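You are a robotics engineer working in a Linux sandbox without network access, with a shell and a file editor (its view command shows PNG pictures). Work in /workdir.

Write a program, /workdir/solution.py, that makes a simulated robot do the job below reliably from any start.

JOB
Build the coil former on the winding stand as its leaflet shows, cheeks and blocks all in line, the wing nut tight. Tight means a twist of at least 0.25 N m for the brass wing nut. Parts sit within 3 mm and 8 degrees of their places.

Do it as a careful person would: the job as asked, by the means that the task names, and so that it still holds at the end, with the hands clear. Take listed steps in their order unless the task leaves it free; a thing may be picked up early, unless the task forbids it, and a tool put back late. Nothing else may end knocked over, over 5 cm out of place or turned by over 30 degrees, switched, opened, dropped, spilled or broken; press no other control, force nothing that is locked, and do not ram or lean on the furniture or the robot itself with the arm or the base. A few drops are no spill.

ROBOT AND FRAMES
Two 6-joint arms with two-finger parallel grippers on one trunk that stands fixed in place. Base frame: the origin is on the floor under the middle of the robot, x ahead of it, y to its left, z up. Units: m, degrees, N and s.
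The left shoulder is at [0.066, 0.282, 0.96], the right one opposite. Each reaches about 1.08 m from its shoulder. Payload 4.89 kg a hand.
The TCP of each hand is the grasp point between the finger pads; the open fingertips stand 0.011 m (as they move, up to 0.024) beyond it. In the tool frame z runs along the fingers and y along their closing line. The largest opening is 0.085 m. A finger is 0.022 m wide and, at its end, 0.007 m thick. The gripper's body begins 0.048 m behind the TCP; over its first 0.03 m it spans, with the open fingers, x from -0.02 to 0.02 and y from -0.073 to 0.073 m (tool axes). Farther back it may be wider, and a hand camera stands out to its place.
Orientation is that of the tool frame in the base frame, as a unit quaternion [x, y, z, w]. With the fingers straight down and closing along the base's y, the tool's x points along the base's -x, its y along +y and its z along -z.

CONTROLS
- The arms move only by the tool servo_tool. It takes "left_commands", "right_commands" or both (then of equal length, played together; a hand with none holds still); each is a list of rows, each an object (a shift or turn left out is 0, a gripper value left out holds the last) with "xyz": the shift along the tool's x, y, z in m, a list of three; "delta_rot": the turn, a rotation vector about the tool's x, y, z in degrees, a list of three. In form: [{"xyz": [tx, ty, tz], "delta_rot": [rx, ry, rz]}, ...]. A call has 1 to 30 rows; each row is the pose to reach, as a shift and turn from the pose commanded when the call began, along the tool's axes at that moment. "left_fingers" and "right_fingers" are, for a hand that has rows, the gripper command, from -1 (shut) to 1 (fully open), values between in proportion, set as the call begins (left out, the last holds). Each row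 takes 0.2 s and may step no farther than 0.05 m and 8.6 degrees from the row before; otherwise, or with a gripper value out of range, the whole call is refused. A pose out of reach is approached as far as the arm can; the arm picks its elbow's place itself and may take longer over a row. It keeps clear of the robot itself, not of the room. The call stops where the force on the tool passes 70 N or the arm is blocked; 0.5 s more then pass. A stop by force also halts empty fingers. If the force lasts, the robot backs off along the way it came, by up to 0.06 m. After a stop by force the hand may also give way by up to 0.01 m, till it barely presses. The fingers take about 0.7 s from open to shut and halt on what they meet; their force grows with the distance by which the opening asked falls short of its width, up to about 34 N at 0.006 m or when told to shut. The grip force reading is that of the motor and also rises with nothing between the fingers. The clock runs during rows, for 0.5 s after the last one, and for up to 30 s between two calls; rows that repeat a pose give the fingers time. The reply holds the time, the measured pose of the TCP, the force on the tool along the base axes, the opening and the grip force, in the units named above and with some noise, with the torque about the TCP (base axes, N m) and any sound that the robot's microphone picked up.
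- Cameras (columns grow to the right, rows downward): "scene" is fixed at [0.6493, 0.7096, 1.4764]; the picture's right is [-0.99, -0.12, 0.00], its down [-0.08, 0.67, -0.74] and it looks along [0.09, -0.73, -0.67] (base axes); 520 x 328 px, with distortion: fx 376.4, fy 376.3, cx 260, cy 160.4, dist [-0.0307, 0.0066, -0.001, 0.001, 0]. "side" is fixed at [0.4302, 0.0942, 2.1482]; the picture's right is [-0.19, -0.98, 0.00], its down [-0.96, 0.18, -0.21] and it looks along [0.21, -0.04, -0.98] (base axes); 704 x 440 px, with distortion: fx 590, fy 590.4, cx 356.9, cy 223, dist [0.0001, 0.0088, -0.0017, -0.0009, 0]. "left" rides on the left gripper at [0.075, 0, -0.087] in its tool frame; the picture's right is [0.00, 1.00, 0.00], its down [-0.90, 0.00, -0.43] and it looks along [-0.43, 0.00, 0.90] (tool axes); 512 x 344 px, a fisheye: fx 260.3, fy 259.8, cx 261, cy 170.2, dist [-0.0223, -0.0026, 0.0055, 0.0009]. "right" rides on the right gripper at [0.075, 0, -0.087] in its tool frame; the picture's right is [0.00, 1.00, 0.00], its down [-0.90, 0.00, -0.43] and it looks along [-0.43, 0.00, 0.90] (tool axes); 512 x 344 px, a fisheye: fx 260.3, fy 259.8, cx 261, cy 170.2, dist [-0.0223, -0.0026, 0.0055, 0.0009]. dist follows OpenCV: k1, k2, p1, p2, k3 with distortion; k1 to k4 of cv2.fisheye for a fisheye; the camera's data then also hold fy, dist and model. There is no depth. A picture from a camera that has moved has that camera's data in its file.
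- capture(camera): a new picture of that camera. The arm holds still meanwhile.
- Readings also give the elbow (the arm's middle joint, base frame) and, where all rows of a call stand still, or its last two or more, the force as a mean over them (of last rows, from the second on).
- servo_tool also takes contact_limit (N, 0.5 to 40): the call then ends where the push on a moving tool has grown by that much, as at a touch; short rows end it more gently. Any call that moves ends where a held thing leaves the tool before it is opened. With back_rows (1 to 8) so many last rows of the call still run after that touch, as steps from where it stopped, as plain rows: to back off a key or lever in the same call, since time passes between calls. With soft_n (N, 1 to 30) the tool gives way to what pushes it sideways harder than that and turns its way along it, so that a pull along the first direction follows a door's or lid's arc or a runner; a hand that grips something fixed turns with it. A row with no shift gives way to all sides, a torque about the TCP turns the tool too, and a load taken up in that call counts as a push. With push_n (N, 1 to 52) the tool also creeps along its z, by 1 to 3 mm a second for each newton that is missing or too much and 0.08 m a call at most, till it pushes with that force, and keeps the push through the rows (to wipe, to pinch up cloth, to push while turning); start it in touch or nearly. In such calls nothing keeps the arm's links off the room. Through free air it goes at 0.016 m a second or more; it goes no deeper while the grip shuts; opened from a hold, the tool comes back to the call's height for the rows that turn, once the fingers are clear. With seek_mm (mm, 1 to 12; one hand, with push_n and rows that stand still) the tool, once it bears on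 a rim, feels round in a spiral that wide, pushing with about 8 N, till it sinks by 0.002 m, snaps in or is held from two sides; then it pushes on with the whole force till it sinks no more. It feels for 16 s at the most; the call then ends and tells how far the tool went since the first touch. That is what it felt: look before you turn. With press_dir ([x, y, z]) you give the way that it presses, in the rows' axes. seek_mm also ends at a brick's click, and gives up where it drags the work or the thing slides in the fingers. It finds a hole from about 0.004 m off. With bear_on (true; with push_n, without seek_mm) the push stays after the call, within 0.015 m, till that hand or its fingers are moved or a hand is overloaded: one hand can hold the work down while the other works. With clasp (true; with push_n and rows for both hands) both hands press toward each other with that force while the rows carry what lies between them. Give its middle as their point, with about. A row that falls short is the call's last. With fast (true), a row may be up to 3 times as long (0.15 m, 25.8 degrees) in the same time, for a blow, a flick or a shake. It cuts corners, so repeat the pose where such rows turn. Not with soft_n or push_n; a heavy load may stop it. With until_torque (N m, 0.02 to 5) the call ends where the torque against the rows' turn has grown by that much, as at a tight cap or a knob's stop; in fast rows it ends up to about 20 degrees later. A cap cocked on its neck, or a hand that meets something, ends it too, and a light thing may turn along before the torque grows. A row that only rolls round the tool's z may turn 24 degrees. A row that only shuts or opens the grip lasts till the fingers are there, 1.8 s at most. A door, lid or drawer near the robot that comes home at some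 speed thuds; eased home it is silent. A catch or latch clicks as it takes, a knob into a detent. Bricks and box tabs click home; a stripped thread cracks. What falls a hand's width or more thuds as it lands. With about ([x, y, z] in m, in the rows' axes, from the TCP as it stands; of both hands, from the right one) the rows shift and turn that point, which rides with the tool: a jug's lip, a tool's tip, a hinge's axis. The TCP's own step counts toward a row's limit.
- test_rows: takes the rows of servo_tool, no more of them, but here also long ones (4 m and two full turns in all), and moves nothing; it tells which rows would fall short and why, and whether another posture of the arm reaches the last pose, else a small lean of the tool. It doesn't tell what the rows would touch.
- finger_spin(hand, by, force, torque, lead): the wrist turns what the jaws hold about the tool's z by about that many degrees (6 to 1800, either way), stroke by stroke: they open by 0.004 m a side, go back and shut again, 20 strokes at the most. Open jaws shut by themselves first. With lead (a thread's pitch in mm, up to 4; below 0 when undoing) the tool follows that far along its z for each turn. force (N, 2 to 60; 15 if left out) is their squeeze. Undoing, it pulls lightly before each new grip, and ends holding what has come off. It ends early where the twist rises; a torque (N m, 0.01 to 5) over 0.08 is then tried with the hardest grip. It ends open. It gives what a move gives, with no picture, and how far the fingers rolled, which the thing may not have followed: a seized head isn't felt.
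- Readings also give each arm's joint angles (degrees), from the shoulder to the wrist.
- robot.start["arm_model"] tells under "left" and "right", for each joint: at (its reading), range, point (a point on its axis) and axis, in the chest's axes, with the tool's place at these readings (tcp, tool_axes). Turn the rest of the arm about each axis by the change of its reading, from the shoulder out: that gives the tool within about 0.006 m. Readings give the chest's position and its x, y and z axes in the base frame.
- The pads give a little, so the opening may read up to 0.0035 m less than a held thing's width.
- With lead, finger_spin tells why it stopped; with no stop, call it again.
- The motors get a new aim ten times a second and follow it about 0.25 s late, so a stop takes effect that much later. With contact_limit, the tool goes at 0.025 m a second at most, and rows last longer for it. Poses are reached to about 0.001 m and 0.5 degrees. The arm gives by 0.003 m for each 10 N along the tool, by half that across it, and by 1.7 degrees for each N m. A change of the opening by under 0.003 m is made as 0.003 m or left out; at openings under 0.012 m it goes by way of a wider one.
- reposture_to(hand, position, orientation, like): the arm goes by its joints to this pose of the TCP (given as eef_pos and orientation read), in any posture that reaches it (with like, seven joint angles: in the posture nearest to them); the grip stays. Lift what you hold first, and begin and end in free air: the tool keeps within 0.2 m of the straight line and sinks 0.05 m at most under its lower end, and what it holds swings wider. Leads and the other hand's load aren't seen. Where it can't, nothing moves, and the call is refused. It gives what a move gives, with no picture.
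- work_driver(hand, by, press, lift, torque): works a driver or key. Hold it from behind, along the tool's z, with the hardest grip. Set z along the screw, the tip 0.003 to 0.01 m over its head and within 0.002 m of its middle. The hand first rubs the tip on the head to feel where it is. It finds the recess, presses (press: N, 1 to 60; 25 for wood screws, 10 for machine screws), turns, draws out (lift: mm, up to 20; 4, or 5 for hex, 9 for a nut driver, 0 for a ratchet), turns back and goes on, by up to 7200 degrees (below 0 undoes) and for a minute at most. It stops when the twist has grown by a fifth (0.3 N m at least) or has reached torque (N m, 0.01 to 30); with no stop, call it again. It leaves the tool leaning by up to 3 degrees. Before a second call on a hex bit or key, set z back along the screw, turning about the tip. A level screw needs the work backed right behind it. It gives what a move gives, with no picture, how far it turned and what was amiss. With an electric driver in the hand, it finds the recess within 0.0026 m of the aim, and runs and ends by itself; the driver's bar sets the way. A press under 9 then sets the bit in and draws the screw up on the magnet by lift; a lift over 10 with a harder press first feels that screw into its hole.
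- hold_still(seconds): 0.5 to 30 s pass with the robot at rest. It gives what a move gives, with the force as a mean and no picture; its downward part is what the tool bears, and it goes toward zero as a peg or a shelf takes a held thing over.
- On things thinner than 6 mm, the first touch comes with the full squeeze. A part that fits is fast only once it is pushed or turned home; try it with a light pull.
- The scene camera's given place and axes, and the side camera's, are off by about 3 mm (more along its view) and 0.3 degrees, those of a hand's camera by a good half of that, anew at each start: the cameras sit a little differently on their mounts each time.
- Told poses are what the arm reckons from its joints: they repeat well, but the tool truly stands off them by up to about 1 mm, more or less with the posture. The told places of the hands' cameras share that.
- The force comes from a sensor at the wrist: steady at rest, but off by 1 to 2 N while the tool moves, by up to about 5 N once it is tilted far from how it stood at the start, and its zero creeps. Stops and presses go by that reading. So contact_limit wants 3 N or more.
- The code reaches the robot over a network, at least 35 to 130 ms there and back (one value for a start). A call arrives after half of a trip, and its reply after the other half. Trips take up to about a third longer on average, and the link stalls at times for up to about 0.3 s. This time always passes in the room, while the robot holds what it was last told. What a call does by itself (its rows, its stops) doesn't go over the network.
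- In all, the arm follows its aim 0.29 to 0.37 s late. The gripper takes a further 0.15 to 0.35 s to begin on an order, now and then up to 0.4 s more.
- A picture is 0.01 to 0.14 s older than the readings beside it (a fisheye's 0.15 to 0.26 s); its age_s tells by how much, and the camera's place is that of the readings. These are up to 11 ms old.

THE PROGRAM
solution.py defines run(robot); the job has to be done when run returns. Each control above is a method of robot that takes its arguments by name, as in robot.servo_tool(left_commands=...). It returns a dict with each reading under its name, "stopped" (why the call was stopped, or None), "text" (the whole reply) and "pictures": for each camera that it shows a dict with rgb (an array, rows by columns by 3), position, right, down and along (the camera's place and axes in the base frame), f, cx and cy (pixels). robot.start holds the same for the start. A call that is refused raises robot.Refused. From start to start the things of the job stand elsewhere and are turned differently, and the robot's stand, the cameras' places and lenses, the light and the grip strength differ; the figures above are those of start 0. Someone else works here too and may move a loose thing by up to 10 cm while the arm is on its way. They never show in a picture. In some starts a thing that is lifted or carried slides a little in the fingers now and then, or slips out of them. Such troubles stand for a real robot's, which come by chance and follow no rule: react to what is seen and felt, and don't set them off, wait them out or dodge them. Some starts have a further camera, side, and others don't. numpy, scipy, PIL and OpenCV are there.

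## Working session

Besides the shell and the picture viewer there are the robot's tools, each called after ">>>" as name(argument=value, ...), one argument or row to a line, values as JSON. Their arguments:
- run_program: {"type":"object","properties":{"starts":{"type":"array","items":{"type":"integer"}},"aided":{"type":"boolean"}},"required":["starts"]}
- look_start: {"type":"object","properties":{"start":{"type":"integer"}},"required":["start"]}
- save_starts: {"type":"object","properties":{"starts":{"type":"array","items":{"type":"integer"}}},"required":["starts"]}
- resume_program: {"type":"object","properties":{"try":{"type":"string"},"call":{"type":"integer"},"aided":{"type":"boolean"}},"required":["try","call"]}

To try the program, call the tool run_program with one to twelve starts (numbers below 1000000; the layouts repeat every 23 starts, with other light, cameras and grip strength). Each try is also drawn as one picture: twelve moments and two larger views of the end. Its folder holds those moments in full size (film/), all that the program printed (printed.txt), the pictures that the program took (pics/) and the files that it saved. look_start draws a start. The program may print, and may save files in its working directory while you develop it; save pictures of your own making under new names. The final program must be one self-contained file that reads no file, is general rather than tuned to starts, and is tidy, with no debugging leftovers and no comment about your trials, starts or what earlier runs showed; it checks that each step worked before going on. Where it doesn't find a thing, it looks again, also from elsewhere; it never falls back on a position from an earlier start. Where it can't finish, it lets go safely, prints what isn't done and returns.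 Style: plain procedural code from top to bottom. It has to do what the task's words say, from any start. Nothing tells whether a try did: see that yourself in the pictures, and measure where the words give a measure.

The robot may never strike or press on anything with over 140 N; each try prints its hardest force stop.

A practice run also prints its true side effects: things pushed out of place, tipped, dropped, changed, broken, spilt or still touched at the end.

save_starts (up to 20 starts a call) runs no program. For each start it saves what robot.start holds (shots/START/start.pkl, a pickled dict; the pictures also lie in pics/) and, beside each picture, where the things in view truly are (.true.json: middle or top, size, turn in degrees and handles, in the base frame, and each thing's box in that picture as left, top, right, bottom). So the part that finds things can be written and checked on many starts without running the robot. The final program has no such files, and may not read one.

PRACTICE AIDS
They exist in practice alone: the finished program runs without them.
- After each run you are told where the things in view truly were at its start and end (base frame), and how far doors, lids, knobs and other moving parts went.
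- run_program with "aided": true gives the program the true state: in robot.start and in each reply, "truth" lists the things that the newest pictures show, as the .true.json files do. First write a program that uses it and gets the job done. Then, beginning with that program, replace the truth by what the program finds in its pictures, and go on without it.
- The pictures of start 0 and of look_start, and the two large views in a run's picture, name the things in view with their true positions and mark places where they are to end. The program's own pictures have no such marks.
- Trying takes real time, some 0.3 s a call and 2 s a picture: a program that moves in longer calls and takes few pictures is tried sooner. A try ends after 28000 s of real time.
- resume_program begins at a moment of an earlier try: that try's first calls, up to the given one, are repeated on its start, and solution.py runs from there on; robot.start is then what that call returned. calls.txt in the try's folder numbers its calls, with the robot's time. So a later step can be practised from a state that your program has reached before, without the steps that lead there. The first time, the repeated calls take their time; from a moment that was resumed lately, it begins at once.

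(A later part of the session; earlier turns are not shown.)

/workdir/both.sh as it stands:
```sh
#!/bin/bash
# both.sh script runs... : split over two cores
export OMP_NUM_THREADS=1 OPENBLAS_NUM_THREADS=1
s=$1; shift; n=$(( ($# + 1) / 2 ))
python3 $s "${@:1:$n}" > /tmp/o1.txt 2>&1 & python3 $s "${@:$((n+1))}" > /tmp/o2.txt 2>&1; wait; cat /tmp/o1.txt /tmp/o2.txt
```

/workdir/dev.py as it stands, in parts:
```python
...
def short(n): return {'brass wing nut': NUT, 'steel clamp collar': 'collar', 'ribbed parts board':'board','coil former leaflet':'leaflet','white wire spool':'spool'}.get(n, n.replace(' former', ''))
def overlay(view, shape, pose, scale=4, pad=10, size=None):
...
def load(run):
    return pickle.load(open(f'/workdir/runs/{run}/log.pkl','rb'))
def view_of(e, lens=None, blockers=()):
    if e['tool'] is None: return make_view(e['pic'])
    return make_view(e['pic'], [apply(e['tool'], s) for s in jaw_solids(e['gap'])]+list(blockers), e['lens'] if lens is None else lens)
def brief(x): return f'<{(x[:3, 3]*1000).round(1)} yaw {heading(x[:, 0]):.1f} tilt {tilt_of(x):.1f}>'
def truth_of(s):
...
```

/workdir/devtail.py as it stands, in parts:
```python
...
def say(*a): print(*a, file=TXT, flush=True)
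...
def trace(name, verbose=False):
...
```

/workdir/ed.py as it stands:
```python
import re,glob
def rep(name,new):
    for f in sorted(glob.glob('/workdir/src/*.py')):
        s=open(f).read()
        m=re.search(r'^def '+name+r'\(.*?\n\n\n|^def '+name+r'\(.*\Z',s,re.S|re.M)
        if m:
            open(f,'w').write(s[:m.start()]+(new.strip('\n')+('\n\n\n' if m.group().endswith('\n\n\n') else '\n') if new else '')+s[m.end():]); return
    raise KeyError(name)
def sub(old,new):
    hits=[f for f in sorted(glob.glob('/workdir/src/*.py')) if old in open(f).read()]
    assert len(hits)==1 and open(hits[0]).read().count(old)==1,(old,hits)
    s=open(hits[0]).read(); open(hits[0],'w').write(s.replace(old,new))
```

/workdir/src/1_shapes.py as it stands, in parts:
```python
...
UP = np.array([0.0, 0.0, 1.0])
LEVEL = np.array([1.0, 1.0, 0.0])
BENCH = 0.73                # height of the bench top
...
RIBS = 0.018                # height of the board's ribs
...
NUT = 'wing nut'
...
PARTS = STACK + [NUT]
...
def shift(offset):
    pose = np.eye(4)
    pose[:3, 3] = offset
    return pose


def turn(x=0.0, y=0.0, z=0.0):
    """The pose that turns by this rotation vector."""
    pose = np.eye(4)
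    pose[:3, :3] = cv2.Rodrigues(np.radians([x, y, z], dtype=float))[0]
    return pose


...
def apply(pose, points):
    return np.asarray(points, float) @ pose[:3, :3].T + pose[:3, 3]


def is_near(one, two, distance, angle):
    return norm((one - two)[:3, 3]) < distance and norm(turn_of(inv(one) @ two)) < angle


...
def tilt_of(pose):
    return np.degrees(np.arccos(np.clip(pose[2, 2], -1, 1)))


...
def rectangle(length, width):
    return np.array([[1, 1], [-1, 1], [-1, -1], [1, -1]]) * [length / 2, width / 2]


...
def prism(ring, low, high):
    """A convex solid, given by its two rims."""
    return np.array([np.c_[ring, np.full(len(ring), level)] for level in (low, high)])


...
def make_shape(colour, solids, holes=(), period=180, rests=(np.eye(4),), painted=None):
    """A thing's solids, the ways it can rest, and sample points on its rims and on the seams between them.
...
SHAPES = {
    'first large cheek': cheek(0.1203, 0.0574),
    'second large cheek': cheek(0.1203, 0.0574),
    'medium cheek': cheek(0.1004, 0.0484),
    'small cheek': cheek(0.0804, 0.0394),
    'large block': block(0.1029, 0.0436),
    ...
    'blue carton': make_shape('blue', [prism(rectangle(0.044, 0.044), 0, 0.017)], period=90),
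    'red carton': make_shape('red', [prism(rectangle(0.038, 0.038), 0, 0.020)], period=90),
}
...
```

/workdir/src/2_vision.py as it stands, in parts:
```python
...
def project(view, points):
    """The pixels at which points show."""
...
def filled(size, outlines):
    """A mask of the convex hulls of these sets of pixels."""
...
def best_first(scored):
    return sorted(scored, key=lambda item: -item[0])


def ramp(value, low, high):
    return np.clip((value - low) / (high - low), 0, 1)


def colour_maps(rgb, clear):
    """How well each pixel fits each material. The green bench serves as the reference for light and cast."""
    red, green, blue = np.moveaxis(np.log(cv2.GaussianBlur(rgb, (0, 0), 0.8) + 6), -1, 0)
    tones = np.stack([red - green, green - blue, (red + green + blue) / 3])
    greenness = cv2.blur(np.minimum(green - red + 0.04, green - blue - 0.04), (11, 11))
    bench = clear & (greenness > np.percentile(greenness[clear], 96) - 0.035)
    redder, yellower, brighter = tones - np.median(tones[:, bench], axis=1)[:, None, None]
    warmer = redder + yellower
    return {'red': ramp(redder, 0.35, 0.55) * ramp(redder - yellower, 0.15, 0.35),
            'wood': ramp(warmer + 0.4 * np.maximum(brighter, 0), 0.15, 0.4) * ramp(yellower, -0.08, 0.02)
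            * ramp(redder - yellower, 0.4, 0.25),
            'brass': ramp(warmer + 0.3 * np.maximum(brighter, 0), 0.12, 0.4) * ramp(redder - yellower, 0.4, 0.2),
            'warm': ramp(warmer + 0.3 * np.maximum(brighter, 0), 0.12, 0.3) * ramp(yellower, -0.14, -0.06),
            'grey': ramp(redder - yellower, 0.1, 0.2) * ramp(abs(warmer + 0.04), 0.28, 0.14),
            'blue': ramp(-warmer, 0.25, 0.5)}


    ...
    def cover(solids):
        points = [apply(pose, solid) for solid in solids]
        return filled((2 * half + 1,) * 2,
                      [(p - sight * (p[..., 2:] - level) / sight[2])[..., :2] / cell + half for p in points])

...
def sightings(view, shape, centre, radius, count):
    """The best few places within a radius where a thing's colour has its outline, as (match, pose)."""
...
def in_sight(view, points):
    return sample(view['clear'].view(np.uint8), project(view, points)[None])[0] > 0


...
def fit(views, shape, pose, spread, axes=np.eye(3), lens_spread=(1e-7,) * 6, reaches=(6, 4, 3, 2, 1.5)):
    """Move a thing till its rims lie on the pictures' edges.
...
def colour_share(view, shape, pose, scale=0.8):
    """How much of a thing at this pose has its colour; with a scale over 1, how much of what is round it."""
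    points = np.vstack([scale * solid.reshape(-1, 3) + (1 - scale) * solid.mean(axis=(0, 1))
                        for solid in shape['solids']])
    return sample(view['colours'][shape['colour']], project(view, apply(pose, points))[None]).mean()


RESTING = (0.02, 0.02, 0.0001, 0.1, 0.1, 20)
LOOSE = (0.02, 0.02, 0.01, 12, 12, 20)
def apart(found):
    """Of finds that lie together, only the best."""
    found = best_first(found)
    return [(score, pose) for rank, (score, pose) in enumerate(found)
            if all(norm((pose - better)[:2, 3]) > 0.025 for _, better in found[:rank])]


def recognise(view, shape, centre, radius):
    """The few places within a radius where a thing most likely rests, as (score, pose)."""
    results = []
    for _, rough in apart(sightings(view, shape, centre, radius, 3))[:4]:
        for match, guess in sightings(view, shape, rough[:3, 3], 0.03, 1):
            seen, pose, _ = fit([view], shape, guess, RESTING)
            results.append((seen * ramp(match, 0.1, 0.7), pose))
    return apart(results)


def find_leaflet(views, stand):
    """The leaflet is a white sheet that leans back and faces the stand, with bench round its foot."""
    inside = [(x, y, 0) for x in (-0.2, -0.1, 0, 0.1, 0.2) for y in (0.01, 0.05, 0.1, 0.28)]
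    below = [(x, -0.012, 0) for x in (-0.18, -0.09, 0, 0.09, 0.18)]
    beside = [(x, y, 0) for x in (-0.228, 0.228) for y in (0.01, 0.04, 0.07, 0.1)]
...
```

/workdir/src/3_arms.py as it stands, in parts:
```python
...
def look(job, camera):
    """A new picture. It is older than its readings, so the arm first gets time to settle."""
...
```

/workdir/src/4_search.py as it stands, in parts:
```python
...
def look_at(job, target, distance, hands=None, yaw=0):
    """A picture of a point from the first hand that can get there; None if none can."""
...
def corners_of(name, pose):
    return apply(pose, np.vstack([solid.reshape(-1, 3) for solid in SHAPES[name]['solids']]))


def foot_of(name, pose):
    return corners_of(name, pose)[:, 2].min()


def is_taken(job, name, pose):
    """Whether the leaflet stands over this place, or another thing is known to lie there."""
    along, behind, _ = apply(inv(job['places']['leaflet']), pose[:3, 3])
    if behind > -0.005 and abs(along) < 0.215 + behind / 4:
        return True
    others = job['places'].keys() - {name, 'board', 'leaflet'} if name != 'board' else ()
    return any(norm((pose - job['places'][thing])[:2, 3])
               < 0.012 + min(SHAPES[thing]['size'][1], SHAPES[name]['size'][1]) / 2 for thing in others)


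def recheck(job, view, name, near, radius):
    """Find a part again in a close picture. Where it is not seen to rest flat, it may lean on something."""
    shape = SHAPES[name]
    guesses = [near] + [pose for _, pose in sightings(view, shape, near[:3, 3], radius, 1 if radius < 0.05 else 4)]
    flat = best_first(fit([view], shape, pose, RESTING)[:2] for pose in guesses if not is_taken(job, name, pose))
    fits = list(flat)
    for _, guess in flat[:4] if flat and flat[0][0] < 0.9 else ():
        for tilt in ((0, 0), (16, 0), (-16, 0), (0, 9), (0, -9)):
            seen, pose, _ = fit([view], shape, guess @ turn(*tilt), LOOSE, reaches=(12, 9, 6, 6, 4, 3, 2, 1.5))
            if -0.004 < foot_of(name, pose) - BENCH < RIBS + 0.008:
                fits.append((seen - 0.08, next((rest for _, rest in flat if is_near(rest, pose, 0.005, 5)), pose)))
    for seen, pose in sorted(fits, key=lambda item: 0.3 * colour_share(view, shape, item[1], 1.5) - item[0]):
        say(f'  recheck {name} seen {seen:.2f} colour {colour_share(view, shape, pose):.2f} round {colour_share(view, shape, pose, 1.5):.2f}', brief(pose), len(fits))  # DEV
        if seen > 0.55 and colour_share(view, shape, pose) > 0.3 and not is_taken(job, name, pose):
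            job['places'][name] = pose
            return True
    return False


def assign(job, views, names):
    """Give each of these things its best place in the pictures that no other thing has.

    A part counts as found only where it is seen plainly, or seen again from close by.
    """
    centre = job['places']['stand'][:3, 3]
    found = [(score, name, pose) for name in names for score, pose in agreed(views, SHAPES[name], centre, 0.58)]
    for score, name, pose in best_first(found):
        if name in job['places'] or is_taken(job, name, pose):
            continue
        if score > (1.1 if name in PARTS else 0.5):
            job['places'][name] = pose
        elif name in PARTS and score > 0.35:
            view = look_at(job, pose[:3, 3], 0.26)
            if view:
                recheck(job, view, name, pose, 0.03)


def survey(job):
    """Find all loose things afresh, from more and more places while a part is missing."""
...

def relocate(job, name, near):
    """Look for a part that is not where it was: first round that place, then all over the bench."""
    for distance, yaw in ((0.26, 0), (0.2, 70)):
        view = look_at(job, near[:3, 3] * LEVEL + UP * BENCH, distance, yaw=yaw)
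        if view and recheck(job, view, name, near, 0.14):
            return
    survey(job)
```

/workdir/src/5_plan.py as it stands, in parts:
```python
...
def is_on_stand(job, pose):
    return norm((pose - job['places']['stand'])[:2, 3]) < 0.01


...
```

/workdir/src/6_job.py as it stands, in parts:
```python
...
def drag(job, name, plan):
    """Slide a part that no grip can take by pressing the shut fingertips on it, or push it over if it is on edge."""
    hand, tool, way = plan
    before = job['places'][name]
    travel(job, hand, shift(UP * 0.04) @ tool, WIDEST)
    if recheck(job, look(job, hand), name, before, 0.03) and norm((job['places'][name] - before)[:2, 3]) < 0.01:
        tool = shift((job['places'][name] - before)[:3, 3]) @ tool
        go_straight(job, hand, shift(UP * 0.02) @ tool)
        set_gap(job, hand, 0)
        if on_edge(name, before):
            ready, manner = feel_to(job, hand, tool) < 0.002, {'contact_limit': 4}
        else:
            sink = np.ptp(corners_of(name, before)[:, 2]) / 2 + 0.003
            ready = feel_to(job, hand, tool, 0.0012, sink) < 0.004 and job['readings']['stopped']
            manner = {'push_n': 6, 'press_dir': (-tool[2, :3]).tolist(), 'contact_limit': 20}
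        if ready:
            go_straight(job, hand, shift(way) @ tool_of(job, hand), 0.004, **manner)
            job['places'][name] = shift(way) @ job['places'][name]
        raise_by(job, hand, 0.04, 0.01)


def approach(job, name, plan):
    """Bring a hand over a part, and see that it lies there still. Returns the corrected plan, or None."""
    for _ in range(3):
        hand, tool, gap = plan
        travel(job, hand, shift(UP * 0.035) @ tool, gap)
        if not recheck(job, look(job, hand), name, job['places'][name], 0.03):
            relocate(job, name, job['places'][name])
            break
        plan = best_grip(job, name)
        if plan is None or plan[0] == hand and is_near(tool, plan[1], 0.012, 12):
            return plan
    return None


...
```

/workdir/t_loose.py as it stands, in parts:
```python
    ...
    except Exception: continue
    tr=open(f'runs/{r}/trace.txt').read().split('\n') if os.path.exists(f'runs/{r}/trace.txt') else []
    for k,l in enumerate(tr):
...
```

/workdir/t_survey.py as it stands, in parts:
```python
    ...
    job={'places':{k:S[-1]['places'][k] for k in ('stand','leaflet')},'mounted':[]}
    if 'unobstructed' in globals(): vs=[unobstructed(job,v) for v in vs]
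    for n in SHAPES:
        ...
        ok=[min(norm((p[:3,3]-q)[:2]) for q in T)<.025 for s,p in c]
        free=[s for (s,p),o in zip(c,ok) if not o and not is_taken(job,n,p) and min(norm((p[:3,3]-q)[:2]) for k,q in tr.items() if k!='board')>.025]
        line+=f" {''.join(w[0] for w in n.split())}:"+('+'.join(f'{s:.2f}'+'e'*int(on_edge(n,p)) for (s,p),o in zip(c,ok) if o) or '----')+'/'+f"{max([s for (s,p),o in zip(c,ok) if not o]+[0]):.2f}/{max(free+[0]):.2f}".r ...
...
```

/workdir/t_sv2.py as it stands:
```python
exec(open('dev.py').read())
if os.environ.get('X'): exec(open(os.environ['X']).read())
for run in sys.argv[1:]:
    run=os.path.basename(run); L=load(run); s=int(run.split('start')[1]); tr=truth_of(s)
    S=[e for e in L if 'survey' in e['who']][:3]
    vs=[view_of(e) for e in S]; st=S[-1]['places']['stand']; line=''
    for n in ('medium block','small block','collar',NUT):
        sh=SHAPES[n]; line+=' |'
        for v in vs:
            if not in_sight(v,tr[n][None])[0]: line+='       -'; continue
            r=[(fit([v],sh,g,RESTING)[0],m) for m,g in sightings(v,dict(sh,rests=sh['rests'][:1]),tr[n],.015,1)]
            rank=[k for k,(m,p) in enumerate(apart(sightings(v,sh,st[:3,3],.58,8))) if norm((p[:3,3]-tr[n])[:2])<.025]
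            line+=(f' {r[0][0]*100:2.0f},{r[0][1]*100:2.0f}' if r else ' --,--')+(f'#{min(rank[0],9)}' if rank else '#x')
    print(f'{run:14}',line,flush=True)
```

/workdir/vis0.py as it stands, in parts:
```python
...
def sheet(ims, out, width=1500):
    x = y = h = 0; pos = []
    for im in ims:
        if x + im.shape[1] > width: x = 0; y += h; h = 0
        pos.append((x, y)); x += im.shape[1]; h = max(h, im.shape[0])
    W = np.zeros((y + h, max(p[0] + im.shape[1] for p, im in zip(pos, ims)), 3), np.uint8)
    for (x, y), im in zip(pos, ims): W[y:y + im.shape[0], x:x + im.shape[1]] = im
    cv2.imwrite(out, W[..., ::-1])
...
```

```bash
cd /workdir && cat > e1.py <<'E'
from ed import *
rep('recognise','''
def recognise(view, shape, centre, radius):
    """The few places within a radius where a thing most likely rests, as (score, pose).

    Its first way of resting is the likeliest.
    """
    results = []
    for _, rough in apart(sightings(view, shape, centre, radius, 5))[:7]:
        for match, guess in sightings(view, shape, rough[:3, 3], 0.03, 1):
            seen, pose, _ = fit([view], shape, guess, RESTING)
            usual = abs(tilt_of(pose) - tilt_of(shape['rests'][0])) < 10
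            results.append((seen ** 2 * ramp(match, 0.15, 0.5) * (1 if usual else 0.8), pose))
    return apart(results)
''')
E
python3 e1.py; cat > /tmp/xa.py <<'E'
_cm=colour_maps
import inspect
src=open('/workdir/src/2_vision.py').read()
src=src.replace("* ramp(redder - yellower, 0.4, 0.25),","* ramp(redder - yellower, 0.4, 0.25) * ramp(brighter, -0.5, 0.25),")
exec(src)
E
X=/tmp/xa.py ./both.sh t_sv2.py runs/01[568]_* | cut -c1-76; ./both.sh t_survey.py runs/01[568]_*
```

```text
015_start15     | 100,57#0 97,68#0       - | 97,40#3 100,50#0 98,48#0 | 77,6
015_start17     | 100,68#0 98,40#9 98,70#0 | 98,67#0 98,74#0 100,64#0 | 71,6
015_start20     |       - 98,69#0 97,86#0 |       -       - 99,71#0 |       
015_start3      | 99,74#0 100,58#1       - | 96,58#0 98,70#0 99,47#0 | 95,65
015_start4      | 97,70#0       - 97,68#0 | 97,68#0 92,82#0 99,68#0 | 87,43#
015_start6      | 97,81#0 96,85#0 98,81#0 | 98,47#6 97,64#0 81,49#0 | 97,73#
016_start1      | 99,76#0       - 99,64#0 | 99,71#0 92,77#0 99,69#0 | 98,70#
016_start2      | 96,64#0 100,59#2 96,45#6 | 95,61#0 99,54#0 99,46#3 | 82,66
016_start5      | 94,85#0 96,83#0 97,69#0 | 93,77#0 97,80#0 98,62#0 | 90,65#
016_start7      | 96,69#0 100,77#0 98,70#0 | 99,56#1 95,49#2 96,47#0 | 93,60
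016_start8      | 100,77#0 100,82#0 98,72#0 | 96,74#0 96,74#0 99,59#0 | 97,6
016_start9      | 91,49#1 99,75#0       - | 100,78#0 99,71#0 99,42#0 | 80,51
018_start2301   | 95,73#0       - 99,64#0 | 95,67#0 97,82#0 99,68#0 | 96,67#
018_start2302   | 97,57#0 99,66#0 98,41#2 | 96,72#0 99,69#0 98,55#0 | 93,71#
018_start2304   | 99,68#0       - 95,65#0 | 100,68#0 95,80#0 98,70#0 | 81,48
018_start2305   | 96,86#0 93,82#0 94,70#0 | 96,81#0 91,78#0 91,61#0 | 97,69#
018_start2307   | 91,71#0 100,79#0 96,69#0 | 96,58#0 97,50#2 96,47#0 | 89,54
018_start2308   | 99,61#2 100,57#1 98,62#0 | 98,72#0 98,75#0 96,59#0 | 95,62
018_start2309   | 92,50#4 94,69#0       - | 100,49#0 96,56#0 94,40#1 | 65,52
018_start2310   | 98,75#0 100,82#0 98,75#0 | 95,74#0 96,77#0 97,58#0 | 89,66
018_start2311   | 99,74#0 100,89#0 97,78#0 | 96,72#0 97,80#0 99,61#0 | 97,71
018_start2312   | 99,71#0 97,41#2 97,54#1 | 100,74#0 94,72#0 96,56#0 | 89,66
018_start2313   | 100,79#0 99,72#0 97,53#2 | 98,77#0 100,66#0 99,51#3 | 96,7
018_start2314   | 97,74#0 95,77#0 96,71#0 | 96,65#0 98,61#0 97,46#9 |       
015_start15     flc:1.65+1.46/.62/.00 mc:1.61/.68/.00 sc:1.46/.54/.14 lb:1.64/.53/.28 mb:1.39/.36/.31 sb:1.27/.36/.36 c:1.52/.64/.64 wn:1.07/.33/.33 b:1.47/.11/.11 bc:1.38/.78/.78 rc:0.68/.67/.53 25
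015_start17     flc:1.53+1.46/.50/.17 mc:1.36/.67/.00 sc:1.21/.31/.31 lb:1.73/.45/.36 mb:1.47/.57/.38 sb:1.67/.54/.54 c:1.43/.42/.42 wn:1.33/.40/.40 b:1.25/.00/.00 bc:1.39/.90/.90 rc:0.77/.49/.31 26
015_start20     flc:1.40+1.18/.45/.22 mc:0.76/.59/.29 sc:1.44/.62/.44 lb:1.70/.35/.20 mb:1.43/.27/.22 sb:0.98/.43/.42 c:1.34/.55/.55 wn:1.16/.34/.34 b:0.85/.15/.12 bc:----/.84/.84 rc:----/.59/.59 24
015_start3      flc:1.09+0.72/.41/.11 mc:1.18/.57/.08 sc:1.43/.38/.34 lb:1.45/.34/.14 mb:1.46/.44/.23 sb:1.57/.25/.25 c:1.08/.36/.23 wn:1.02/.39/.39 b:1.17/.16/.16 bc:----/.83/.83 rc:----/.51/.51 24
015_start4      flc:1.58+1.39/.28/.10 mc:1.34/.52/.43 sc:1.21/.50/.22 lb:1.61/.48/.18 mb:1.42/.60/.18 sb:1.66/.34/.28 c:1.03/.48/.48 wn:1.11/.31/.31 b:1.29/.08/.08 bc:1.45/.80/.80 rc:0.44/.56/.29 26
015_start6      flc:1.49+1.43/.64/.14 mc:1.58/.57/.00 sc:1.40/.34/.26 lb:1.45/.33/.33 mb:1.65/.42/.42 sb:1.49/.44/.44 c:1.47/.49/.49 wn:1.18/.42/.42 b:0.90/.04/.04 bc:1.41/.83/.83 rc:1.02/.52/.47 24
016_start1      flc:1.61+1.49/.40/.00 mc:1.39/.59/.31 sc:1.49/.41/.19 lb:1.63/.42/.20 mb:1.46/.47/.23 sb:1.69/.44/.31 c:1.61/.56/.56 wn:1.06/.44/.44 b:1.34/.08/.08 bc:1.46/.84/.84 rc:0.56/.58/.28 25
016_start2      flc:1.57+1.37/.58/.22 mc:1.34/.65/.00 sc:1.48/.49/.22 lb:1.68+0.07e/.64/.37 mb:1.63/.55/.38 sb:1.28/.60/.32 c:1.26/.57/.57 wn:1.01/.42/.42 b:1.42/.04/.04 bc:1.33/.83/.83 rc:0.61/.61/.39 25
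016_start5      flc:1.63+1.53/.45/.15 mc:1.67/.64/.00 sc:1.27/.29/.29 lb:1.46/.42/.29 mb:1.64/.57/.25 sb:1.58/.28/.28 c:1.52/.56/.56 wn:0.94+0.30/.24/.24 b:1.26/.05/.05 bc:1.44/.82/.82 rc:1.16/.77/.40 23
016_start7      flc:1.48+1.46/.67/.22 mc:1.58/.54/.00 sc:1.33+0.72/.39/.19 lb:1.42/.36/.23 mb:1.71/.57/.41 sb:1.50/.44/.44 c:1.34/.52/.52 wn:0.91/.32/.32 b:1.43/.09/.09 bc:1.39/.78/.78 rc:0.80/.54/.34 24
016_start8      flc:1.59+1.52/.58/.21 mc:1.62/.55/.00 sc:1.39/.29/.20 lb:1.61/.36/.20 mb:1.74/.54/.22 sb:1.67/.20/.20 c:1.29/.58/.58 wn:1.39/.27/.27 b:1.43/.07/.07 bc:1.45/.90/.90 rc:0.40/.72/.35 23
016_start9      flc:1.52+1.47/.35/.07 mc:1.37/.72/.00 sc:1.42/.32/.24 lb:1.67/.37/.16 mb:1.39/.67/.20 sb:1.71/.26/.19 c:1.58/.65/.65 wn:1.33/.45/.45 b:1.33/.12/.12 bc:1.46/.94/.94 rc:0.50/.69/.30 23
018_start2301   flc:1.59+1.48/.41/.09 mc:1.41/.62/.17 sc:1.45/.39/.09 lb:1.62/.38/.26 mb:1.54/.47/.47 sb:1.63/.38/.38 c:1.26+0.60/.39/.39 wn:0.92/.37/.37 b:1.32/.07/.07 bc:1.39/.79/.79 rc:1.01/.53/.18 25
018_start2302   flc:1.59+1.47/.51/.00 mc:1.64/.78/.00 sc:1.50/.42/.21 lb:1.67/.78/.29 mb:1.70/.55/.34 sb:1.67/.67/.27 c:1.64/.59/.59 wn:0.98/.30/.30 b:1.36/.05/.05 bc:1.42/.94/.94 rc:0.47/.61/.47 25
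018_start2304   flc:1.59+1.33/.44/.42 mc:1.54/.64/.41 sc:1.15/.51/.23 lb:1.69/.38/.38 mb:1.43/.39/.37 sb:1.60/.39/.39 c:1.45/.49/.49 wn:1.03/.48/.48 b:1.28/.14/.10 bc:1.45/.76/.76 rc:1.10/.56/.56 25
018_start2305   flc:1.56+1.46/.57/.11 mc:1.64/.55/.43 sc:1.11/.43/.20 lb:1.48/.49/.19 mb:1.59/.53/.28 sb:1.51/.33/.25 c:1.52/.70/.70 wn:0.95/.26/.26 b:1.42/.04/.04 bc:1.45/.89/.89 rc:1.21/.44/.40 25
018_start2307   flc:1.45+1.39/.66/.33 mc:1.56/.55/.00 sc:1.31/.43/.28 lb:1.39/.44/.26 mb:1.66/.60/.42 sb:1.48/.42/.42 c:1.21/.68/.68 wn:0.94+0.07/.39/.39 b:1.44/.15/.15 bc:1.37/.78/.78 rc:0.89/.55/.36 27
018_start2308   flc:1.52+1.51/.58/.20 mc:1.59/.57/.00 sc:1.34/.45/.32 lb:1.68/.45/.38 mb:1.74/.53/.48 sb:1.61/.57/.57 c:1.24/.42/.42 wn:1.39/.31/.31 b:1.27/.10/.10 bc:1.36/.83/.83 rc:0.99/.36/.36 24
018_start2309   flc:1.63+1.39/.49/.15 mc:1.41/.66/.17 sc:1.39/.21/.21 lb:1.65/.38/.20 mb:0.89/.52/.27 sb:1.32/.41/.41 c:1.25/.37/.36 wn:1.06/.33/.33 b:1.34/.17/.17 bc:1.34/.74/.74 rc:0.58/.59/.28 25
018_start2310   flc:1.48+1.36/.82/.21 mc:1.55/.61/.23 sc:1.39/.40/.15 lb:1.71/.39/.39 mb:1.71/.39/.33 sb:1.45/.50/.50 c:1.52/.37/.32 wn:1.10/.28/.28 b:1.39/.14/.14 bc:1.38/.85/.85 rc:0.98/.70/.39 25
018_start2311   flc:1.58+1.43/.43/.15 mc:1.51/.78/.00 sc:1.43/.50/.11 lb:1.64/.43/.27 mb:1.73/.48/.37 sb:1.67/.34/.33 c:1.50/.60/.60 wn:0.82/.34/.34 b:1.39/.06/.06 bc:1.43/.80/.80 rc:1.27/.55/.55 24
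018_start2312   flc:1.62+1.53/.49/.11 mc:1.41/.68/.00 sc:1.39/.42/.22 lb:1.61/.51/.34 mb:1.47/.53/.36 sb:1.63/.32/.32 c:1.55/.45/.45 wn:0.73/.33/.33 b:1.40/.15/.15 bc:1.44/.75/.75 rc:1.13/.77/.27 24
018_start2313   flc:1.54+1.40/.56/.00 mc:1.58/.66/.00 sc:1.34/.44/.25 lb:1.71/.81/.31 mb:1.73/.66/.39 sb:1.39/.42/.30 c:1.36/.58/.58 wn:1.34/.36/.36 b:1.34/.11/.11 bc:1.45/.82/.82 rc:1.27/.63/.52 23
018_start2314   flc:1.52+1.37/.51/.00 mc:1.56/.57/.00 sc:1.36/.38/.16 lb:1.64/.49/.31 mb:1.63/.64/.24 sb:1.20/.56/.56 c:1.05/.39/.39 wn:1.11+0.19/.23/.23 b:1.23/.18/.18 bc:1.36/.92/.92 rc:1.15/.62/.52 24
```

```bash
cd /workdir && python3 - <<'E'
from ed import *
sub("* ramp(redder - yellower, 0.4, 0.25),","* ramp(redder - yellower, 0.4, 0.25) * ramp(brighter, -0.5, 0.25),")
E
cat > t.py <<'E'
exec(open('dev.py').read())
V=[]; ims=[]
for run in ('018_start2302','018_start2314','018_start2308','016_start8','015_start4','018_start2311'):
    L=load(run); tr=truth_of(int(run.split('start')[1])); S=[e for e in L if 'survey' in e['who']][:2]
    vs=[view_of(e) for e in S]; m,g=sightings(vs[0],SHAPES['red carton'],tr['red carton'],.02,1)[0]; V.append((vs,g))
    s,p,_=fit(vs,SHAPES['red carton'],g,RESTING); print(run,m,s); ims+=[overlay(v,SHAPES['red carton'],p,size=220) for v in vs]
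for a,b,h in itertools.product((.034,.036,.038,.04),(0,),(.02,.024,.028,.032)):
    sh=make_shape('red',[prism(rectangle(a,a+b),0,h)],period=90)
    print(a,h,np.array([fit(vs,sh,g,RESTING)[0] for vs,g in V]))
sheet(ims,'v/a.png')
E
python3 t.py
```

```text
018_start2302 0.4495719 0.6742157452498501
018_start2314 0.8310835 0.7743277956904979
018_start2308 0.88670915 0.6998870692222285
016_start8 0.34503508 0.7863148451128014
015_start4 0.5158469 0.7556048590263288
018_start2311 0.71351844 0.5557236854751906
0.034 0.02 [0.6  0.7  0.76 0.64 0.66 0.56]
0.034 0.024 [0.48 0.59 0.67 0.51 0.52 0.51]
0.034 0.028 [0.44 0.5  0.5  0.4  0.4  0.55]
0.034 0.032 [0.47 0.45 0.47 0.41 0.42 0.52]
0.036 0.02 [0.68 0.75 0.74 0.77 0.7  0.56]
0.036 0.024 [0.58 0.6  0.61 0.63 0.55 0.47]
0.036 0.028 [0.59 0.56 0.49 0.57 0.54 0.61]
0.036 0.032 [0.61 0.5  0.42 0.56 0.55 0.53]
0.038 0.02 [0.67 0.77 0.7  0.79 0.76 0.56]
0.038 0.024 [0.59 0.62 0.57 0.63 0.6  0.57]
0.038 0.028 [0.59 0.58 0.53 0.57 0.56 0.59]
0.038 0.032 [0.61 0.54 0.41 0.57 0.55 0.47]
0.04 0.02 [0.63 0.71 0.59 0.7  0.67 0.55]
0.04 0.024 [0.5  0.57 0.41 0.55 0.53 0.54]
0.04 0.028 [0.49 0.52 0.38 0.46 0.46 0.53]
0.04 0.032 [0.46 0.43 0.34 0.41 0.42 0.44]
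```

View /workdir/v/a.png

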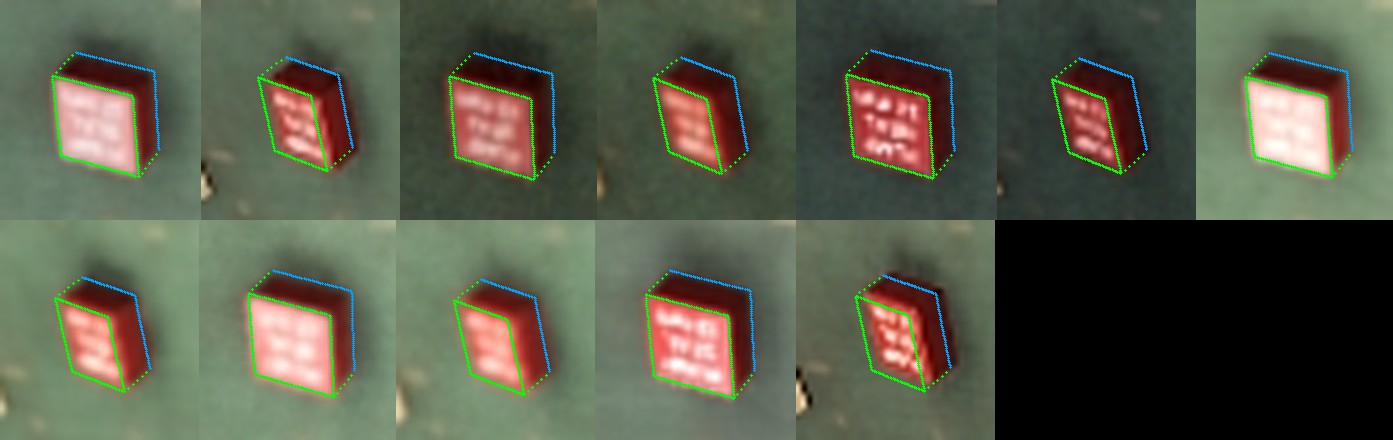

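```bash
cd /workdir && cat > e1.py <<'E'
from ed import *
sub('''            'wood': ramp(''','''            'pink': ramp(redder, 0.15, 0.3) * ramp(redder - yellower, 0.15, 0.3),
            'wood': ramp(''')
sub("'red carton': make_shape('red'","'red carton': make_shape('pink'")
rep('is_taken','''
def is_taken(job, name, pose):
    """Whether another thing is known to be at this place. Only parts may lie partly on one another."""
    for thing in job['places'].keys() - {name, 'board'} if name != 'board' else ():
        (x, y, _), (length, width, _) = apply(inv(job['places'][thing]), pose[:3, 3]), SHAPES[thing]['size']
        if thing == 'leaflet':
            taken = y > -0.005 and abs(x) < length / 2 + 0.005 + y / 4
        elif name in PARTS:
            taken = norm((pose - job['places'][thing])[:2, 3]) < 0.012 + min(width, SHAPES[name]['size'][1]) / 2
        else:
            taken = abs(x) < length / 2 + 0.01 and abs(y) < width / 2 + 0.01 and tilt_of(job['places'][thing]) < 45
        if taken:
            return True
    return False


def past_the_stack(job, view):
    """The same view without the pixels that the stand's top, the stack on it and the other tall things cover."""
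    tall = job['places'].keys() & {'stand', 'spool', 'blue carton', 'red carton', *job['mounted']}
    solids = [apply(job['places'][name], solid) for name in tall for solid in SHAPES[name]['solids'][name == 'stand':]]
    outlines = [project(view, solid) for solid in solids if apply(inv(view['pose']), solid)[..., 2].max() > 0]
    return dict(view, clear=view['clear'] & ~ndimage.binary_dilation(filled(view['clear'].shape, outlines), iterations=3))
''')
rep('recheck','''
def recheck(job, view, name, near, radius):
    """Find a part in a close picture. Where it is not seen to rest flat, it may lean on something.

    A place where it is not already known to lie has to fit all the better.
    """
    shape, view, known = SHAPES[name], past_the_stack(job, view), job['places'].get(name, np.eye(4))
    guesses = [near] + [pose for _, pose in sightings(view, shape, near[:3, 3], radius, 1 if radius < 0.05 else 4)]
    flat = best_first(fit([view], shape, pose, RESTING)[:2] for pose in guesses if not is_taken(job, name, pose))
    fits = list(flat)
    for _, guess in flat[:4] if flat and flat[0][0] < 0.88 else ():
        for tilt in ((0, 0), (16, 0), (-16, 0), (0, 9), (0, -9)):
            seen, pose, _ = fit([view], shape, guess @ turn(*tilt), LOOSE, reaches=(12, 9, 6, 6, 4, 3, 2, 1.5))
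            fits.append((seen - 0.08, next((rest for _, rest in flat if is_near(rest, pose, 0.005, 5)), pose)))
    for seen, pose in sorted(fits, key=lambda item: 0.3 * colour_share(view, shape, item[1], 1.5) - item[0]):
        enough = 0.55 if norm((pose - known)[:3, 3]) < 0.008 else 0.62 if name == NUT else 0.7
        say(f'  recheck {name} seen {seen:.2f} of {enough} colour {colour_share(view, shape, pose):.2f} round {colour_share(view, shape, pose, 1.5):.2f}', brief(pose), len(fits)) if seen > 0.45 else 0  # DEV
        if (seen > enough and -0.004 < foot_of(name, pose) - BENCH < RIBS + 0.008
                and colour_share(view, shape, pose) > 0.3 and not is_taken(job, name, pose)):
            job['places'][name] = pose
            return True
    return False


def lies_still(job, hand, name):
    """Look from just above a part whether it is still there, unless the stack hides it from this side."""
    view, pose = look(job, hand), job['places'][name]
    return (recheck(job, view, name, pose, 0.03)
            or in_sight(past_the_stack(job, view), corners_of(name, pose)).mean() < 0.35)
''')
rep('relocate','''
def relocate(job, name, near):
    """Look for a part that is not where it was: round that place from three sides, then all over the bench."""
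    job['places'].pop(name, None)
    for distance, yaw in ((0.26, 0), (0.2, 100), (0.2, -100)):
        view = look_at(job, near[:3, 3] * LEVEL + UP * BENCH, distance, yaw=yaw)
        if view and recheck(job, view, name, near, 0.14):
            return
    survey(job)
''')
sub('''    centre = job['places']['stand'][:3, 3]
    found =''','''    centre, views = job['places']['stand'][:3, 3], [past_the_stack(job, view) for view in views]
    found =''')
sub("(1.1 if name in PARTS else 0.5)","(1.0 if name in PARTS else 0.5)")
sub("elif name in PARTS and score > 0.35:","elif name in PARTS and score > 0.3:")
sub("if recheck(job, look(job, hand), name, before, 0.03) and","if lies_still(job, hand, name) and")
sub("if not recheck(job, look(job, hand), name, job['places'][name], 0.03):","if not lies_still(job, hand, name):")
E
python3 e1.py; sed -i "s/if 'unobstructed' in globals(): vs=\[unobstructed/vs=[past_the_stack/" t_survey.py
cat > t_recheck.py <<'E'
exec(open('dev.py').read())
for r in sys.argv[1:]:
    r=os.path.basename(r); L=load(r)
    tr=open(f'runs/{r}/trace.txt').read().split('\n')
    for k,l in enumerate(tr):
        nx=[m for m in tr[k+1:k+40] if not m.startswith('  recheck')][:1]
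        if '[look' in l and nx and nx[0].startswith('recheck'):
            i=int(l.split()[1]); name=nx[0][8:].split(')')[0]; e=L[i]; v=view_of(e); job={'places':dict(e['places'])}
            job['mounted']=[n for n in PARTS if n in job['places'] and n!=name and is_on_stand(job,job['places'][n])]
            eye=v['pose'][:3,3]; d=(v['pose']@turn(x=-8))[:3,2]; near=job['places'].get(name,shift(eye+d*(BENCH-eye[2])/d[2]))
            if 'relocate' in l: job['places'].pop(name,None)
            t=time.time(); out=[]; say=lambda *a: out.append(' '.join(map(str,a)))
            ok=recheck(job,v,name,near,0.14 if 'relocate' in l or 'assign' in l else 0.03)
            T=[np.array(t['centre']) for t in e['truth'] or [] if short(t['name'])==name.replace('first ','').replace('second ','')]
            err=f"err {min(norm(apply(job['places'][name],UP*SHAPES[name]['size'][2]/2)-c) for c in T)*1000:.0f}" if ok and T else 'err -'
            print(r,i,'reloc' if 'relocate' in l else 'assign' if 'assign' in l else 'close','was',nx[0].split()[-1],'now',ok,err,out[-1] if ok else (name,out[:1]))
E
./both.sh t_recheck.py runs/01[568]_* > /tmp/rc.txt; grep -c . /tmp/rc.txt; grep -v 'was True now True' /tmp/rc.txt | cut -c1-200; echo; grep 'was True now True' /tmp/rc.txt | grep -E 'seen 0\.[567]|err ([4-9]|[0-9][0-9]+) ' | cut -c1-200
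```

```text
470
015_start4 46 assign was True now False err - ('wing nut', ['  recheck wing nut seen 0.56 of 0.62 colour 0.84 round 0.49 <[1036.   -50.6  734.8] yaw 90.5 tilt 139.0> 12'])
015_start6 26 close was False now False err - ('medium block', [])
016_start1 54 close was False now False err - ('collar', [])
016_start2 37 reloc was True now False err - ('medium block', ['  recheck medium block seen 0.71 of 0.7 colour 0.98 round 0.15 <[ 857.3 -391.   738.9] yaw 0.2 tilt 77.5> 18'])
016_start5 28 reloc was False now False err - ('large block', [])
016_start5 29 reloc was False now False err - ('large block', [])
016_start7 39 reloc was True now False err - ('medium block', [])
016_start8 47 reloc was True now False err - ('small block', [])
016_start9 28 close was False now False err - ('large block', [])
018_start2301 29 reloc was True now False err - ('medium block', [])
018_start2301 30 close was False now True err -   recheck medium block seen 0.99 of 0.7 colour 0.56 round 0.02 <[917.9  22.  730. ] yaw 90.6 tilt 0.0> 3
018_start2301 32 close was False now False err - ('medium block', [])
018_start2301 34 close was True now False err - ('medium block', ['  recheck medium block seen 0.48 of 0.7 colour 0.99 round 0.32 <[797.2 115.5 762.8] yaw 158.7 tilt 84.4> 18'])
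018_start2301 35 reloc was True now False err - ('medium block', ['  recheck medium block seen 0.57 of 0.7 colour 0.99 round 0.34 <[827.  109.5 747.4] yaw 160.1 tilt 90.0> 29'])
018_start2301 36 close was True now False err - ('medium block', [])
018_start2301 37 reloc was True now False err - ('medium block', ['  recheck medium block seen 0.52 of 0.7 colour 0.80 round 0.29 <[657.3 292.9 744.8] yaw 69.9 tilt 93.0> 29'])
018_start2301 38 close was True now False err - ('medium block', [])
018_start2301 39 reloc was True now False err - ('medium block', [])
018_start2301 40 close was True now False err - ('medium block', [])
018_start2301 41 reloc was True now False err - ('medium block', [])
018_start2301 42 close was True now False err - ('medium block', [])
018_start2301 43 reloc was True now False err - ('medium block', [])
018_start2301 44 close was False now False err - ('medium block', [])
018_start2301 45 reloc was True now False err - ('medium block', [])
018_start2301 46 close was True now False err - ('medium block', [])
018_start2301 47 reloc was True now False err - ('medium block', [])
018_start2301 48 close was True now False err - ('medium block', ['  recheck medium block seen 0.51 of 0.7 colour 0.00 round 0.12 <[559.8  11.1 754.5] yaw 89.6 tilt 61.3> 6'])
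018_start2301 49 reloc was True now False err - ('medium block', ['  recheck medium block seen 0.48 of 0.7 colour 0.30 round 0.11 <[568.2   8.3 754.9] yaw 90.5 tilt 69.4> 24'])
018_start2301 50 close was True now False err - ('medium block', ['  recheck medium block seen 0.55 of 0.55 colour 0.00 round 0.10 <[559.2  10.7 756.6] yaw 89.0 tilt 60.0> 12'])
018_start2301 51 reloc was True now False err - ('medium block', [])
018_start2301 52 close was False now False err - ('medium block', ['  recheck medium block seen 0.53 of 0.7 colour 0.00 round 0.18 <[572.3 116.6 735. ] yaw 90.0 tilt 64.2> 6'])
018_start2301 53 reloc was True now False err - ('medium block', ['  recheck medium block seen 0.59 of 0.7 colour 0.85 round 0.27 <[629.8 242.5 756.3] yaw 74.7 tilt 70.4> 26'])
018_start2301 54 close was False now False err - ('medium block', ['  recheck medium block seen 0.53 of 0.7 colour 0.00 round 0.16 <[575.1 127.3 730.1] yaw 89.8 tilt 65.4> 6'])
018_start2301 55 reloc was True now False err - ('medium block', ['  recheck medium block seen 0.46 of 0.7 colour 0.19 round 0.10 <[575.7 126.2 740.1] yaw 88.1 tilt 70.9> 26'])
018_start2301 56 close was False now False err - ('medium block', ['  recheck medium block seen 0.51 of 0.7 colour 0.00 round 0.21 <[573.5 111.8 733.2] yaw 90.0 tilt 64.3> 6'])
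018_start2301 57 reloc was True now False err - ('medium block', ['  recheck medium block seen 0.50 of 0.7 colour 0.88 round 0.28 <[631.4 245.  758.1] yaw 75.7 tilt 69.5> 26'])
018_start2311 19 assign was True now False err - ('wing nut', ['  recheck wing nut seen 0.45 of 0.62 colour 0.57 round 0.47 <[1045.3 -221.9  741.5] yaw 154.5 tilt 90.0> 18'])
018_start2311 22 close was False now False err - ('large block', [])
018_start2314 20 assign was True now False err - ('small block', ['  recheck small block seen 0.45 of 0.7 colour 0.74 round 0.01 <[588.4  67.5 744. ] yaw 90.7 tilt 75.8> 29'])
018_start2314 32 close was True now False err - ('small block', [])
018_start2314 33 reloc was True now False err - ('small block', ['  recheck small block seen 0.48 of 0.7 colour 0.44 round 0.01 <[584.6  66.1 746.3] yaw 90.8 tilt 80.1> 29'])
018_start2314 34 close was True now False err - ('small block', [])
018_start2314 35 reloc was True now False err - ('small block', [])
018_start2314 36 close was True now False err - ('small block', ['  recheck small block seen 0.53 of 0.55 colour 0.00 round 0.04 <[568.9  63.7 741.3] yaw 90.1 tilt 65.0> 12'])
018_start2314 37 reloc was True now False err - ('small block', [])
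018_start2314 38 close was True now False err - ('small block', [])
018_start2314 39 reloc was True now False err - ('small block', ['  recheck small block seen 0.58 of 0.7 colour 0.38 round 0.06 <[576.3  64.8 743.6] yaw 92.8 tilt 69.6> 28'])
018_start2314 40 close was False now False err - ('small block', ['  recheck small block seen 0.53 of 0.7 colour 0.00 round 0.03 <[572.8  66.2 736.1] yaw 91.3 tilt 62.4> 12'])
018_start2314 41 reloc was True now False err - ('small block', ['  recheck small block seen 0.58 of 0.7 colour 0.38 round 0.07 <[576.1  64.8 743.3] yaw 91.4 tilt 70.0> 28'])
018_start2314 42 close was False now False err - ('small block', ['  recheck small block seen 0.66 of 0.7 colour 0.00 round 0.05 <[575.   59.  730.9] yaw 91.4 tilt 65.3> 12'])
018_start2314 43 reloc was True now False err - ('small block', ['  recheck small block seen 0.62 of 0.7 colour 0.39 round 0.07 <[576.4  63.5 743.3] yaw 91.5 tilt 70.0> 28'])
018_start2314 44 close was False now False err - ('small block', ['  recheck small block seen 0.54 of 0.7 colour 0.00 round 0.03 <[573.7  64.9 735.2] yaw 91.9 tilt 62.8> 12'])
018_start2314 45 reloc was True now False err - ('small block', ['  recheck small block seen 0.67 of 0.7 colour 0.38 round 0.06 <[576.4  63.5 743.3] yaw 91.9 tilt 70.0> 28'])
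018_start2314 46 close was False now False err - ('small block', ['  recheck small block seen 0.59 of 0.7 colour 0.00 round 0.04 <[574.5  69.6 732.5] yaw 91.4 tilt 66.7> 12'])
018_start2314 47 reloc was True now False err - ('small block', ['  recheck small block seen 0.57 of 0.7 colour 0.38 round 0.06 <[576.3  62.7 743.3] yaw 91.9 tilt 70.0> 28'])
018_start2314 48 close was False now False err - ('small block', ['  recheck small block seen 0.57 of 0.7 colour 0.00 round 0.06 <[573.9  56.  732.5] yaw 91.4 tilt 65.8> 12'])
018_start2314 49 reloc was True now False err - ('small block', ['  recheck small block seen 0.55 of 0.7 colour 0.23 round 0.11 <[576.2  54.  743.3] yaw 91.2 tilt 70.0> 28'])
018_start2314 50 close was True now False err - ('small block', [])
018_start2314 51 reloc was True now False err - ('small block', [])
018_start2314 52 close was True now False err - ('small block', [])
018_start2314 53 reloc was True now False err - ('small block', [])
018_start2314 54 close was True now False err - ('small block', [])
018_start2314 55 reloc was True now False err - ('small block', ['  recheck small block seen 0.53 of 0.7 colour 0.49 round 0.02 <[ 587.  -338.7  729.3] yaw 90.5 tilt 80.0> 28'])
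018_start2314 56 close was True now False err - ('small block', [])
018_start2314 57 reloc was True now False err - ('small block', [])
018_start2314 58 close was False now False err - ('small block', ['  recheck small block seen 0.55 of 0.7 colour 0.00 round 0.09 <[ 555.8 -436.3  760.3] yaw 89.4 tilt 58.4> 6'])
018_start2314 59 reloc was True now False err - ('small block', [])
018_start2314 60 close was True now False err - ('small block', [])
018_start2314 61 reloc was True now False err - ('small block', [])
018_start2314 62 close was False now False err - ('small block', [])
018_start2314 63 reloc was True now False err - ('small block', [])

015_start15 41 close was True now True err 2   recheck wing nut seen 0.73 of 0.55 colour 0.97 round 0.49 <[ 840.  -256.7  741.5] yaw -48.5 tilt 90.0> 24
015_start17 43 close was True now True err 1   recheck wing nut seen 0.68 of 0.55 colour 0.97 round 0.47 <[ 718.2 -144.1  741.5] yaw 34.7 tilt 90.0> 24
015_start20 39 close was True now True err 2   recheck wing nut seen 0.70 of 0.55 colour 1.00 round 0.48 <[669.5 -55.4 745.8] yaw -62.3 tilt 118.0> 24
015_start3 20 assign was True now True err 4   recheck wing nut seen 0.72 of 0.62 colour 0.99 round 0.41 <[834.1 250.1 745.8] yaw -80.5 tilt 118.0> 33
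015_start3 50 close was True now True err 1   recheck wing nut seen 0.66 of 0.55 colour 1.00 round 0.50 <[826.5 176.3 742.2] yaw -78.3 tilt 93.1> 24
015_start4 35 reloc was True now True err 6   recheck collar seen 0.79 of 0.7 colour 1.00 round 0.09 <[943.7 -12.3 734.9] yaw 71.7 tilt 3.1> 24
015_start4 38 close was True now True err 1   recheck wing nut seen 0.79 of 0.55 colour 1.00 round 0.38 <[ 632.6 -430.7  741.5] yaw 55.1 tilt 90.0> 24
015_start6 39 close was True now True err 1   recheck wing nut seen 0.70 of 0.55 colour 0.97 round 0.56 <[ 649.1 -247.2  741.5] yaw 38.8 tilt 90.0> 24
016_start1 48 reloc was True now True err 4   recheck small cheek seen 0.72 of 0.7 colour 0.99 round 0.00 <[896.4 130.9 740.1] yaw 88.7 tilt 9.2> 24
016_start1 49 close was True now True err 4   recheck small cheek seen 0.84 of 0.55 colour 1.00 round 0.00 <[899.2 129.7 739.9] yaw 89.9 tilt 9.1> 24
016_start1 61 reloc was True now True err 1   recheck wing nut seen 0.78 of 0.62 colour 1.00 round 0.54 <[ 901.1 -334.4  745.8] yaw 37.2 tilt 118.0> 24
016_start1 62 close was True now True err 0   recheck wing nut seen 0.66 of 0.55 colour 1.00 round 0.41 <[ 900.7 -334.6  745.8] yaw 37.6 tilt 118.0> 24
016_start1 63 close was True now True err 2   recheck wing nut seen 0.75 of 0.55 colour 0.99 round 0.40 <[ 764.3 -153.1  742.9] yaw -70.8 tilt 90.5> 24
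016_start2 26 reloc was True now True err 2   recheck large block seen 0.75 of 0.7 colour 0.50 round 0.00 <[ 958.1 -167.8  730. ] yaw 143.2 tilt 0.0> 18
016_start8 30 reloc was True now True err 4   recheck large block seen 0.86 of 0.7 colour 1.00 round 0.00 <[ 774.2 -307.3  733.1] yaw 143.9 tilt 2.8> 18
016_start8 56 close was True now True err 1   recheck collar seen 0.77 of 0.7 colour 0.70 round 0.14 <[1049.3 -315.4  730. ] yaw 15.1 tilt 0.0> 18
018_start2301 33 reloc was True now True err -   recheck medium block seen 0.77 of 0.7 colour 0.50 round 0.00 <[917.7  22.7 730. ] yaw 91.1 tilt 0.0> 29
018_start2302 37 close was True now True err -   recheck wing nut seen 0.74 of 0.55 colour 0.99 round 0.44 <[ 814.9 -277.   741.5] yaw -77.2 tilt 90.0> 24
018_start2304 42 close was True now True err -   recheck wing nut seen 0.69 of 0.55 colour 0.97 round 0.52 <[ 631.8 -431.6  741.5] yaw 54.8 tilt 90.0> 24
018_start2305 38 close was True now True err -   recheck wing nut seen 0.66 of 0.55 colour 0.96 round 0.44 <[ 851.2 -227.8  741.5] yaw -75.5 tilt 90.0> 24
018_start2307 39 close was True now True err -   recheck wing nut seen 0.66 of 0.55 colour 0.97 round 0.49 <[ 753.8 -120.2  741.5] yaw -16.2 tilt 90.0> 24
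018_start2308 36 close was True now True err -   recheck collar seen 0.79 of 0.55 colour 1.00 round 0.00 <[1021.9 -316.2  730. ] yaw 47.9 tilt 0.0> 18
018_start2308 38 close was True now True err -   recheck wing nut seen 0.77 of 0.55 colour 0.98 round 0.43 <[ 661.4 -115.5  741.5] yaw -49.1 tilt 90.0> 24
018_start2309 38 close was True now True err -   recheck wing nut seen 0.73 of 0.55 colour 0.95 round 0.48 <[ 783.3 -235.4  741.5] yaw -54.3 tilt 90.0> 24
018_start2310 38 close was True now True err -   recheck wing nut seen 0.75 of 0.55 colour 1.00 round 0.51 <[ 896.  -161.8  741.5] yaw -173.7 tilt 90.0> 24
018_start2311 39 close was True now True err -   recheck wing nut seen 0.75 of 0.55 colour 0.96 round 0.45 <[1038.5 -215.9  741.5] yaw -114.8 tilt 90.0> 24
018_start2312 38 close was True now True err -   recheck wing nut seen 0.76 of 0.55 colour 0.98 round 0.46 <[ 805.7 -381.   741.5] yaw 170.6 tilt 90.0> 24
018_start2313 38 close was True now True err -   recheck wing nut seen 0.71 of 0.55 colour 0.96 round 0.46 <[ 886.7 -198.6  741.5] yaw -32.9 tilt 90.0> 24
```

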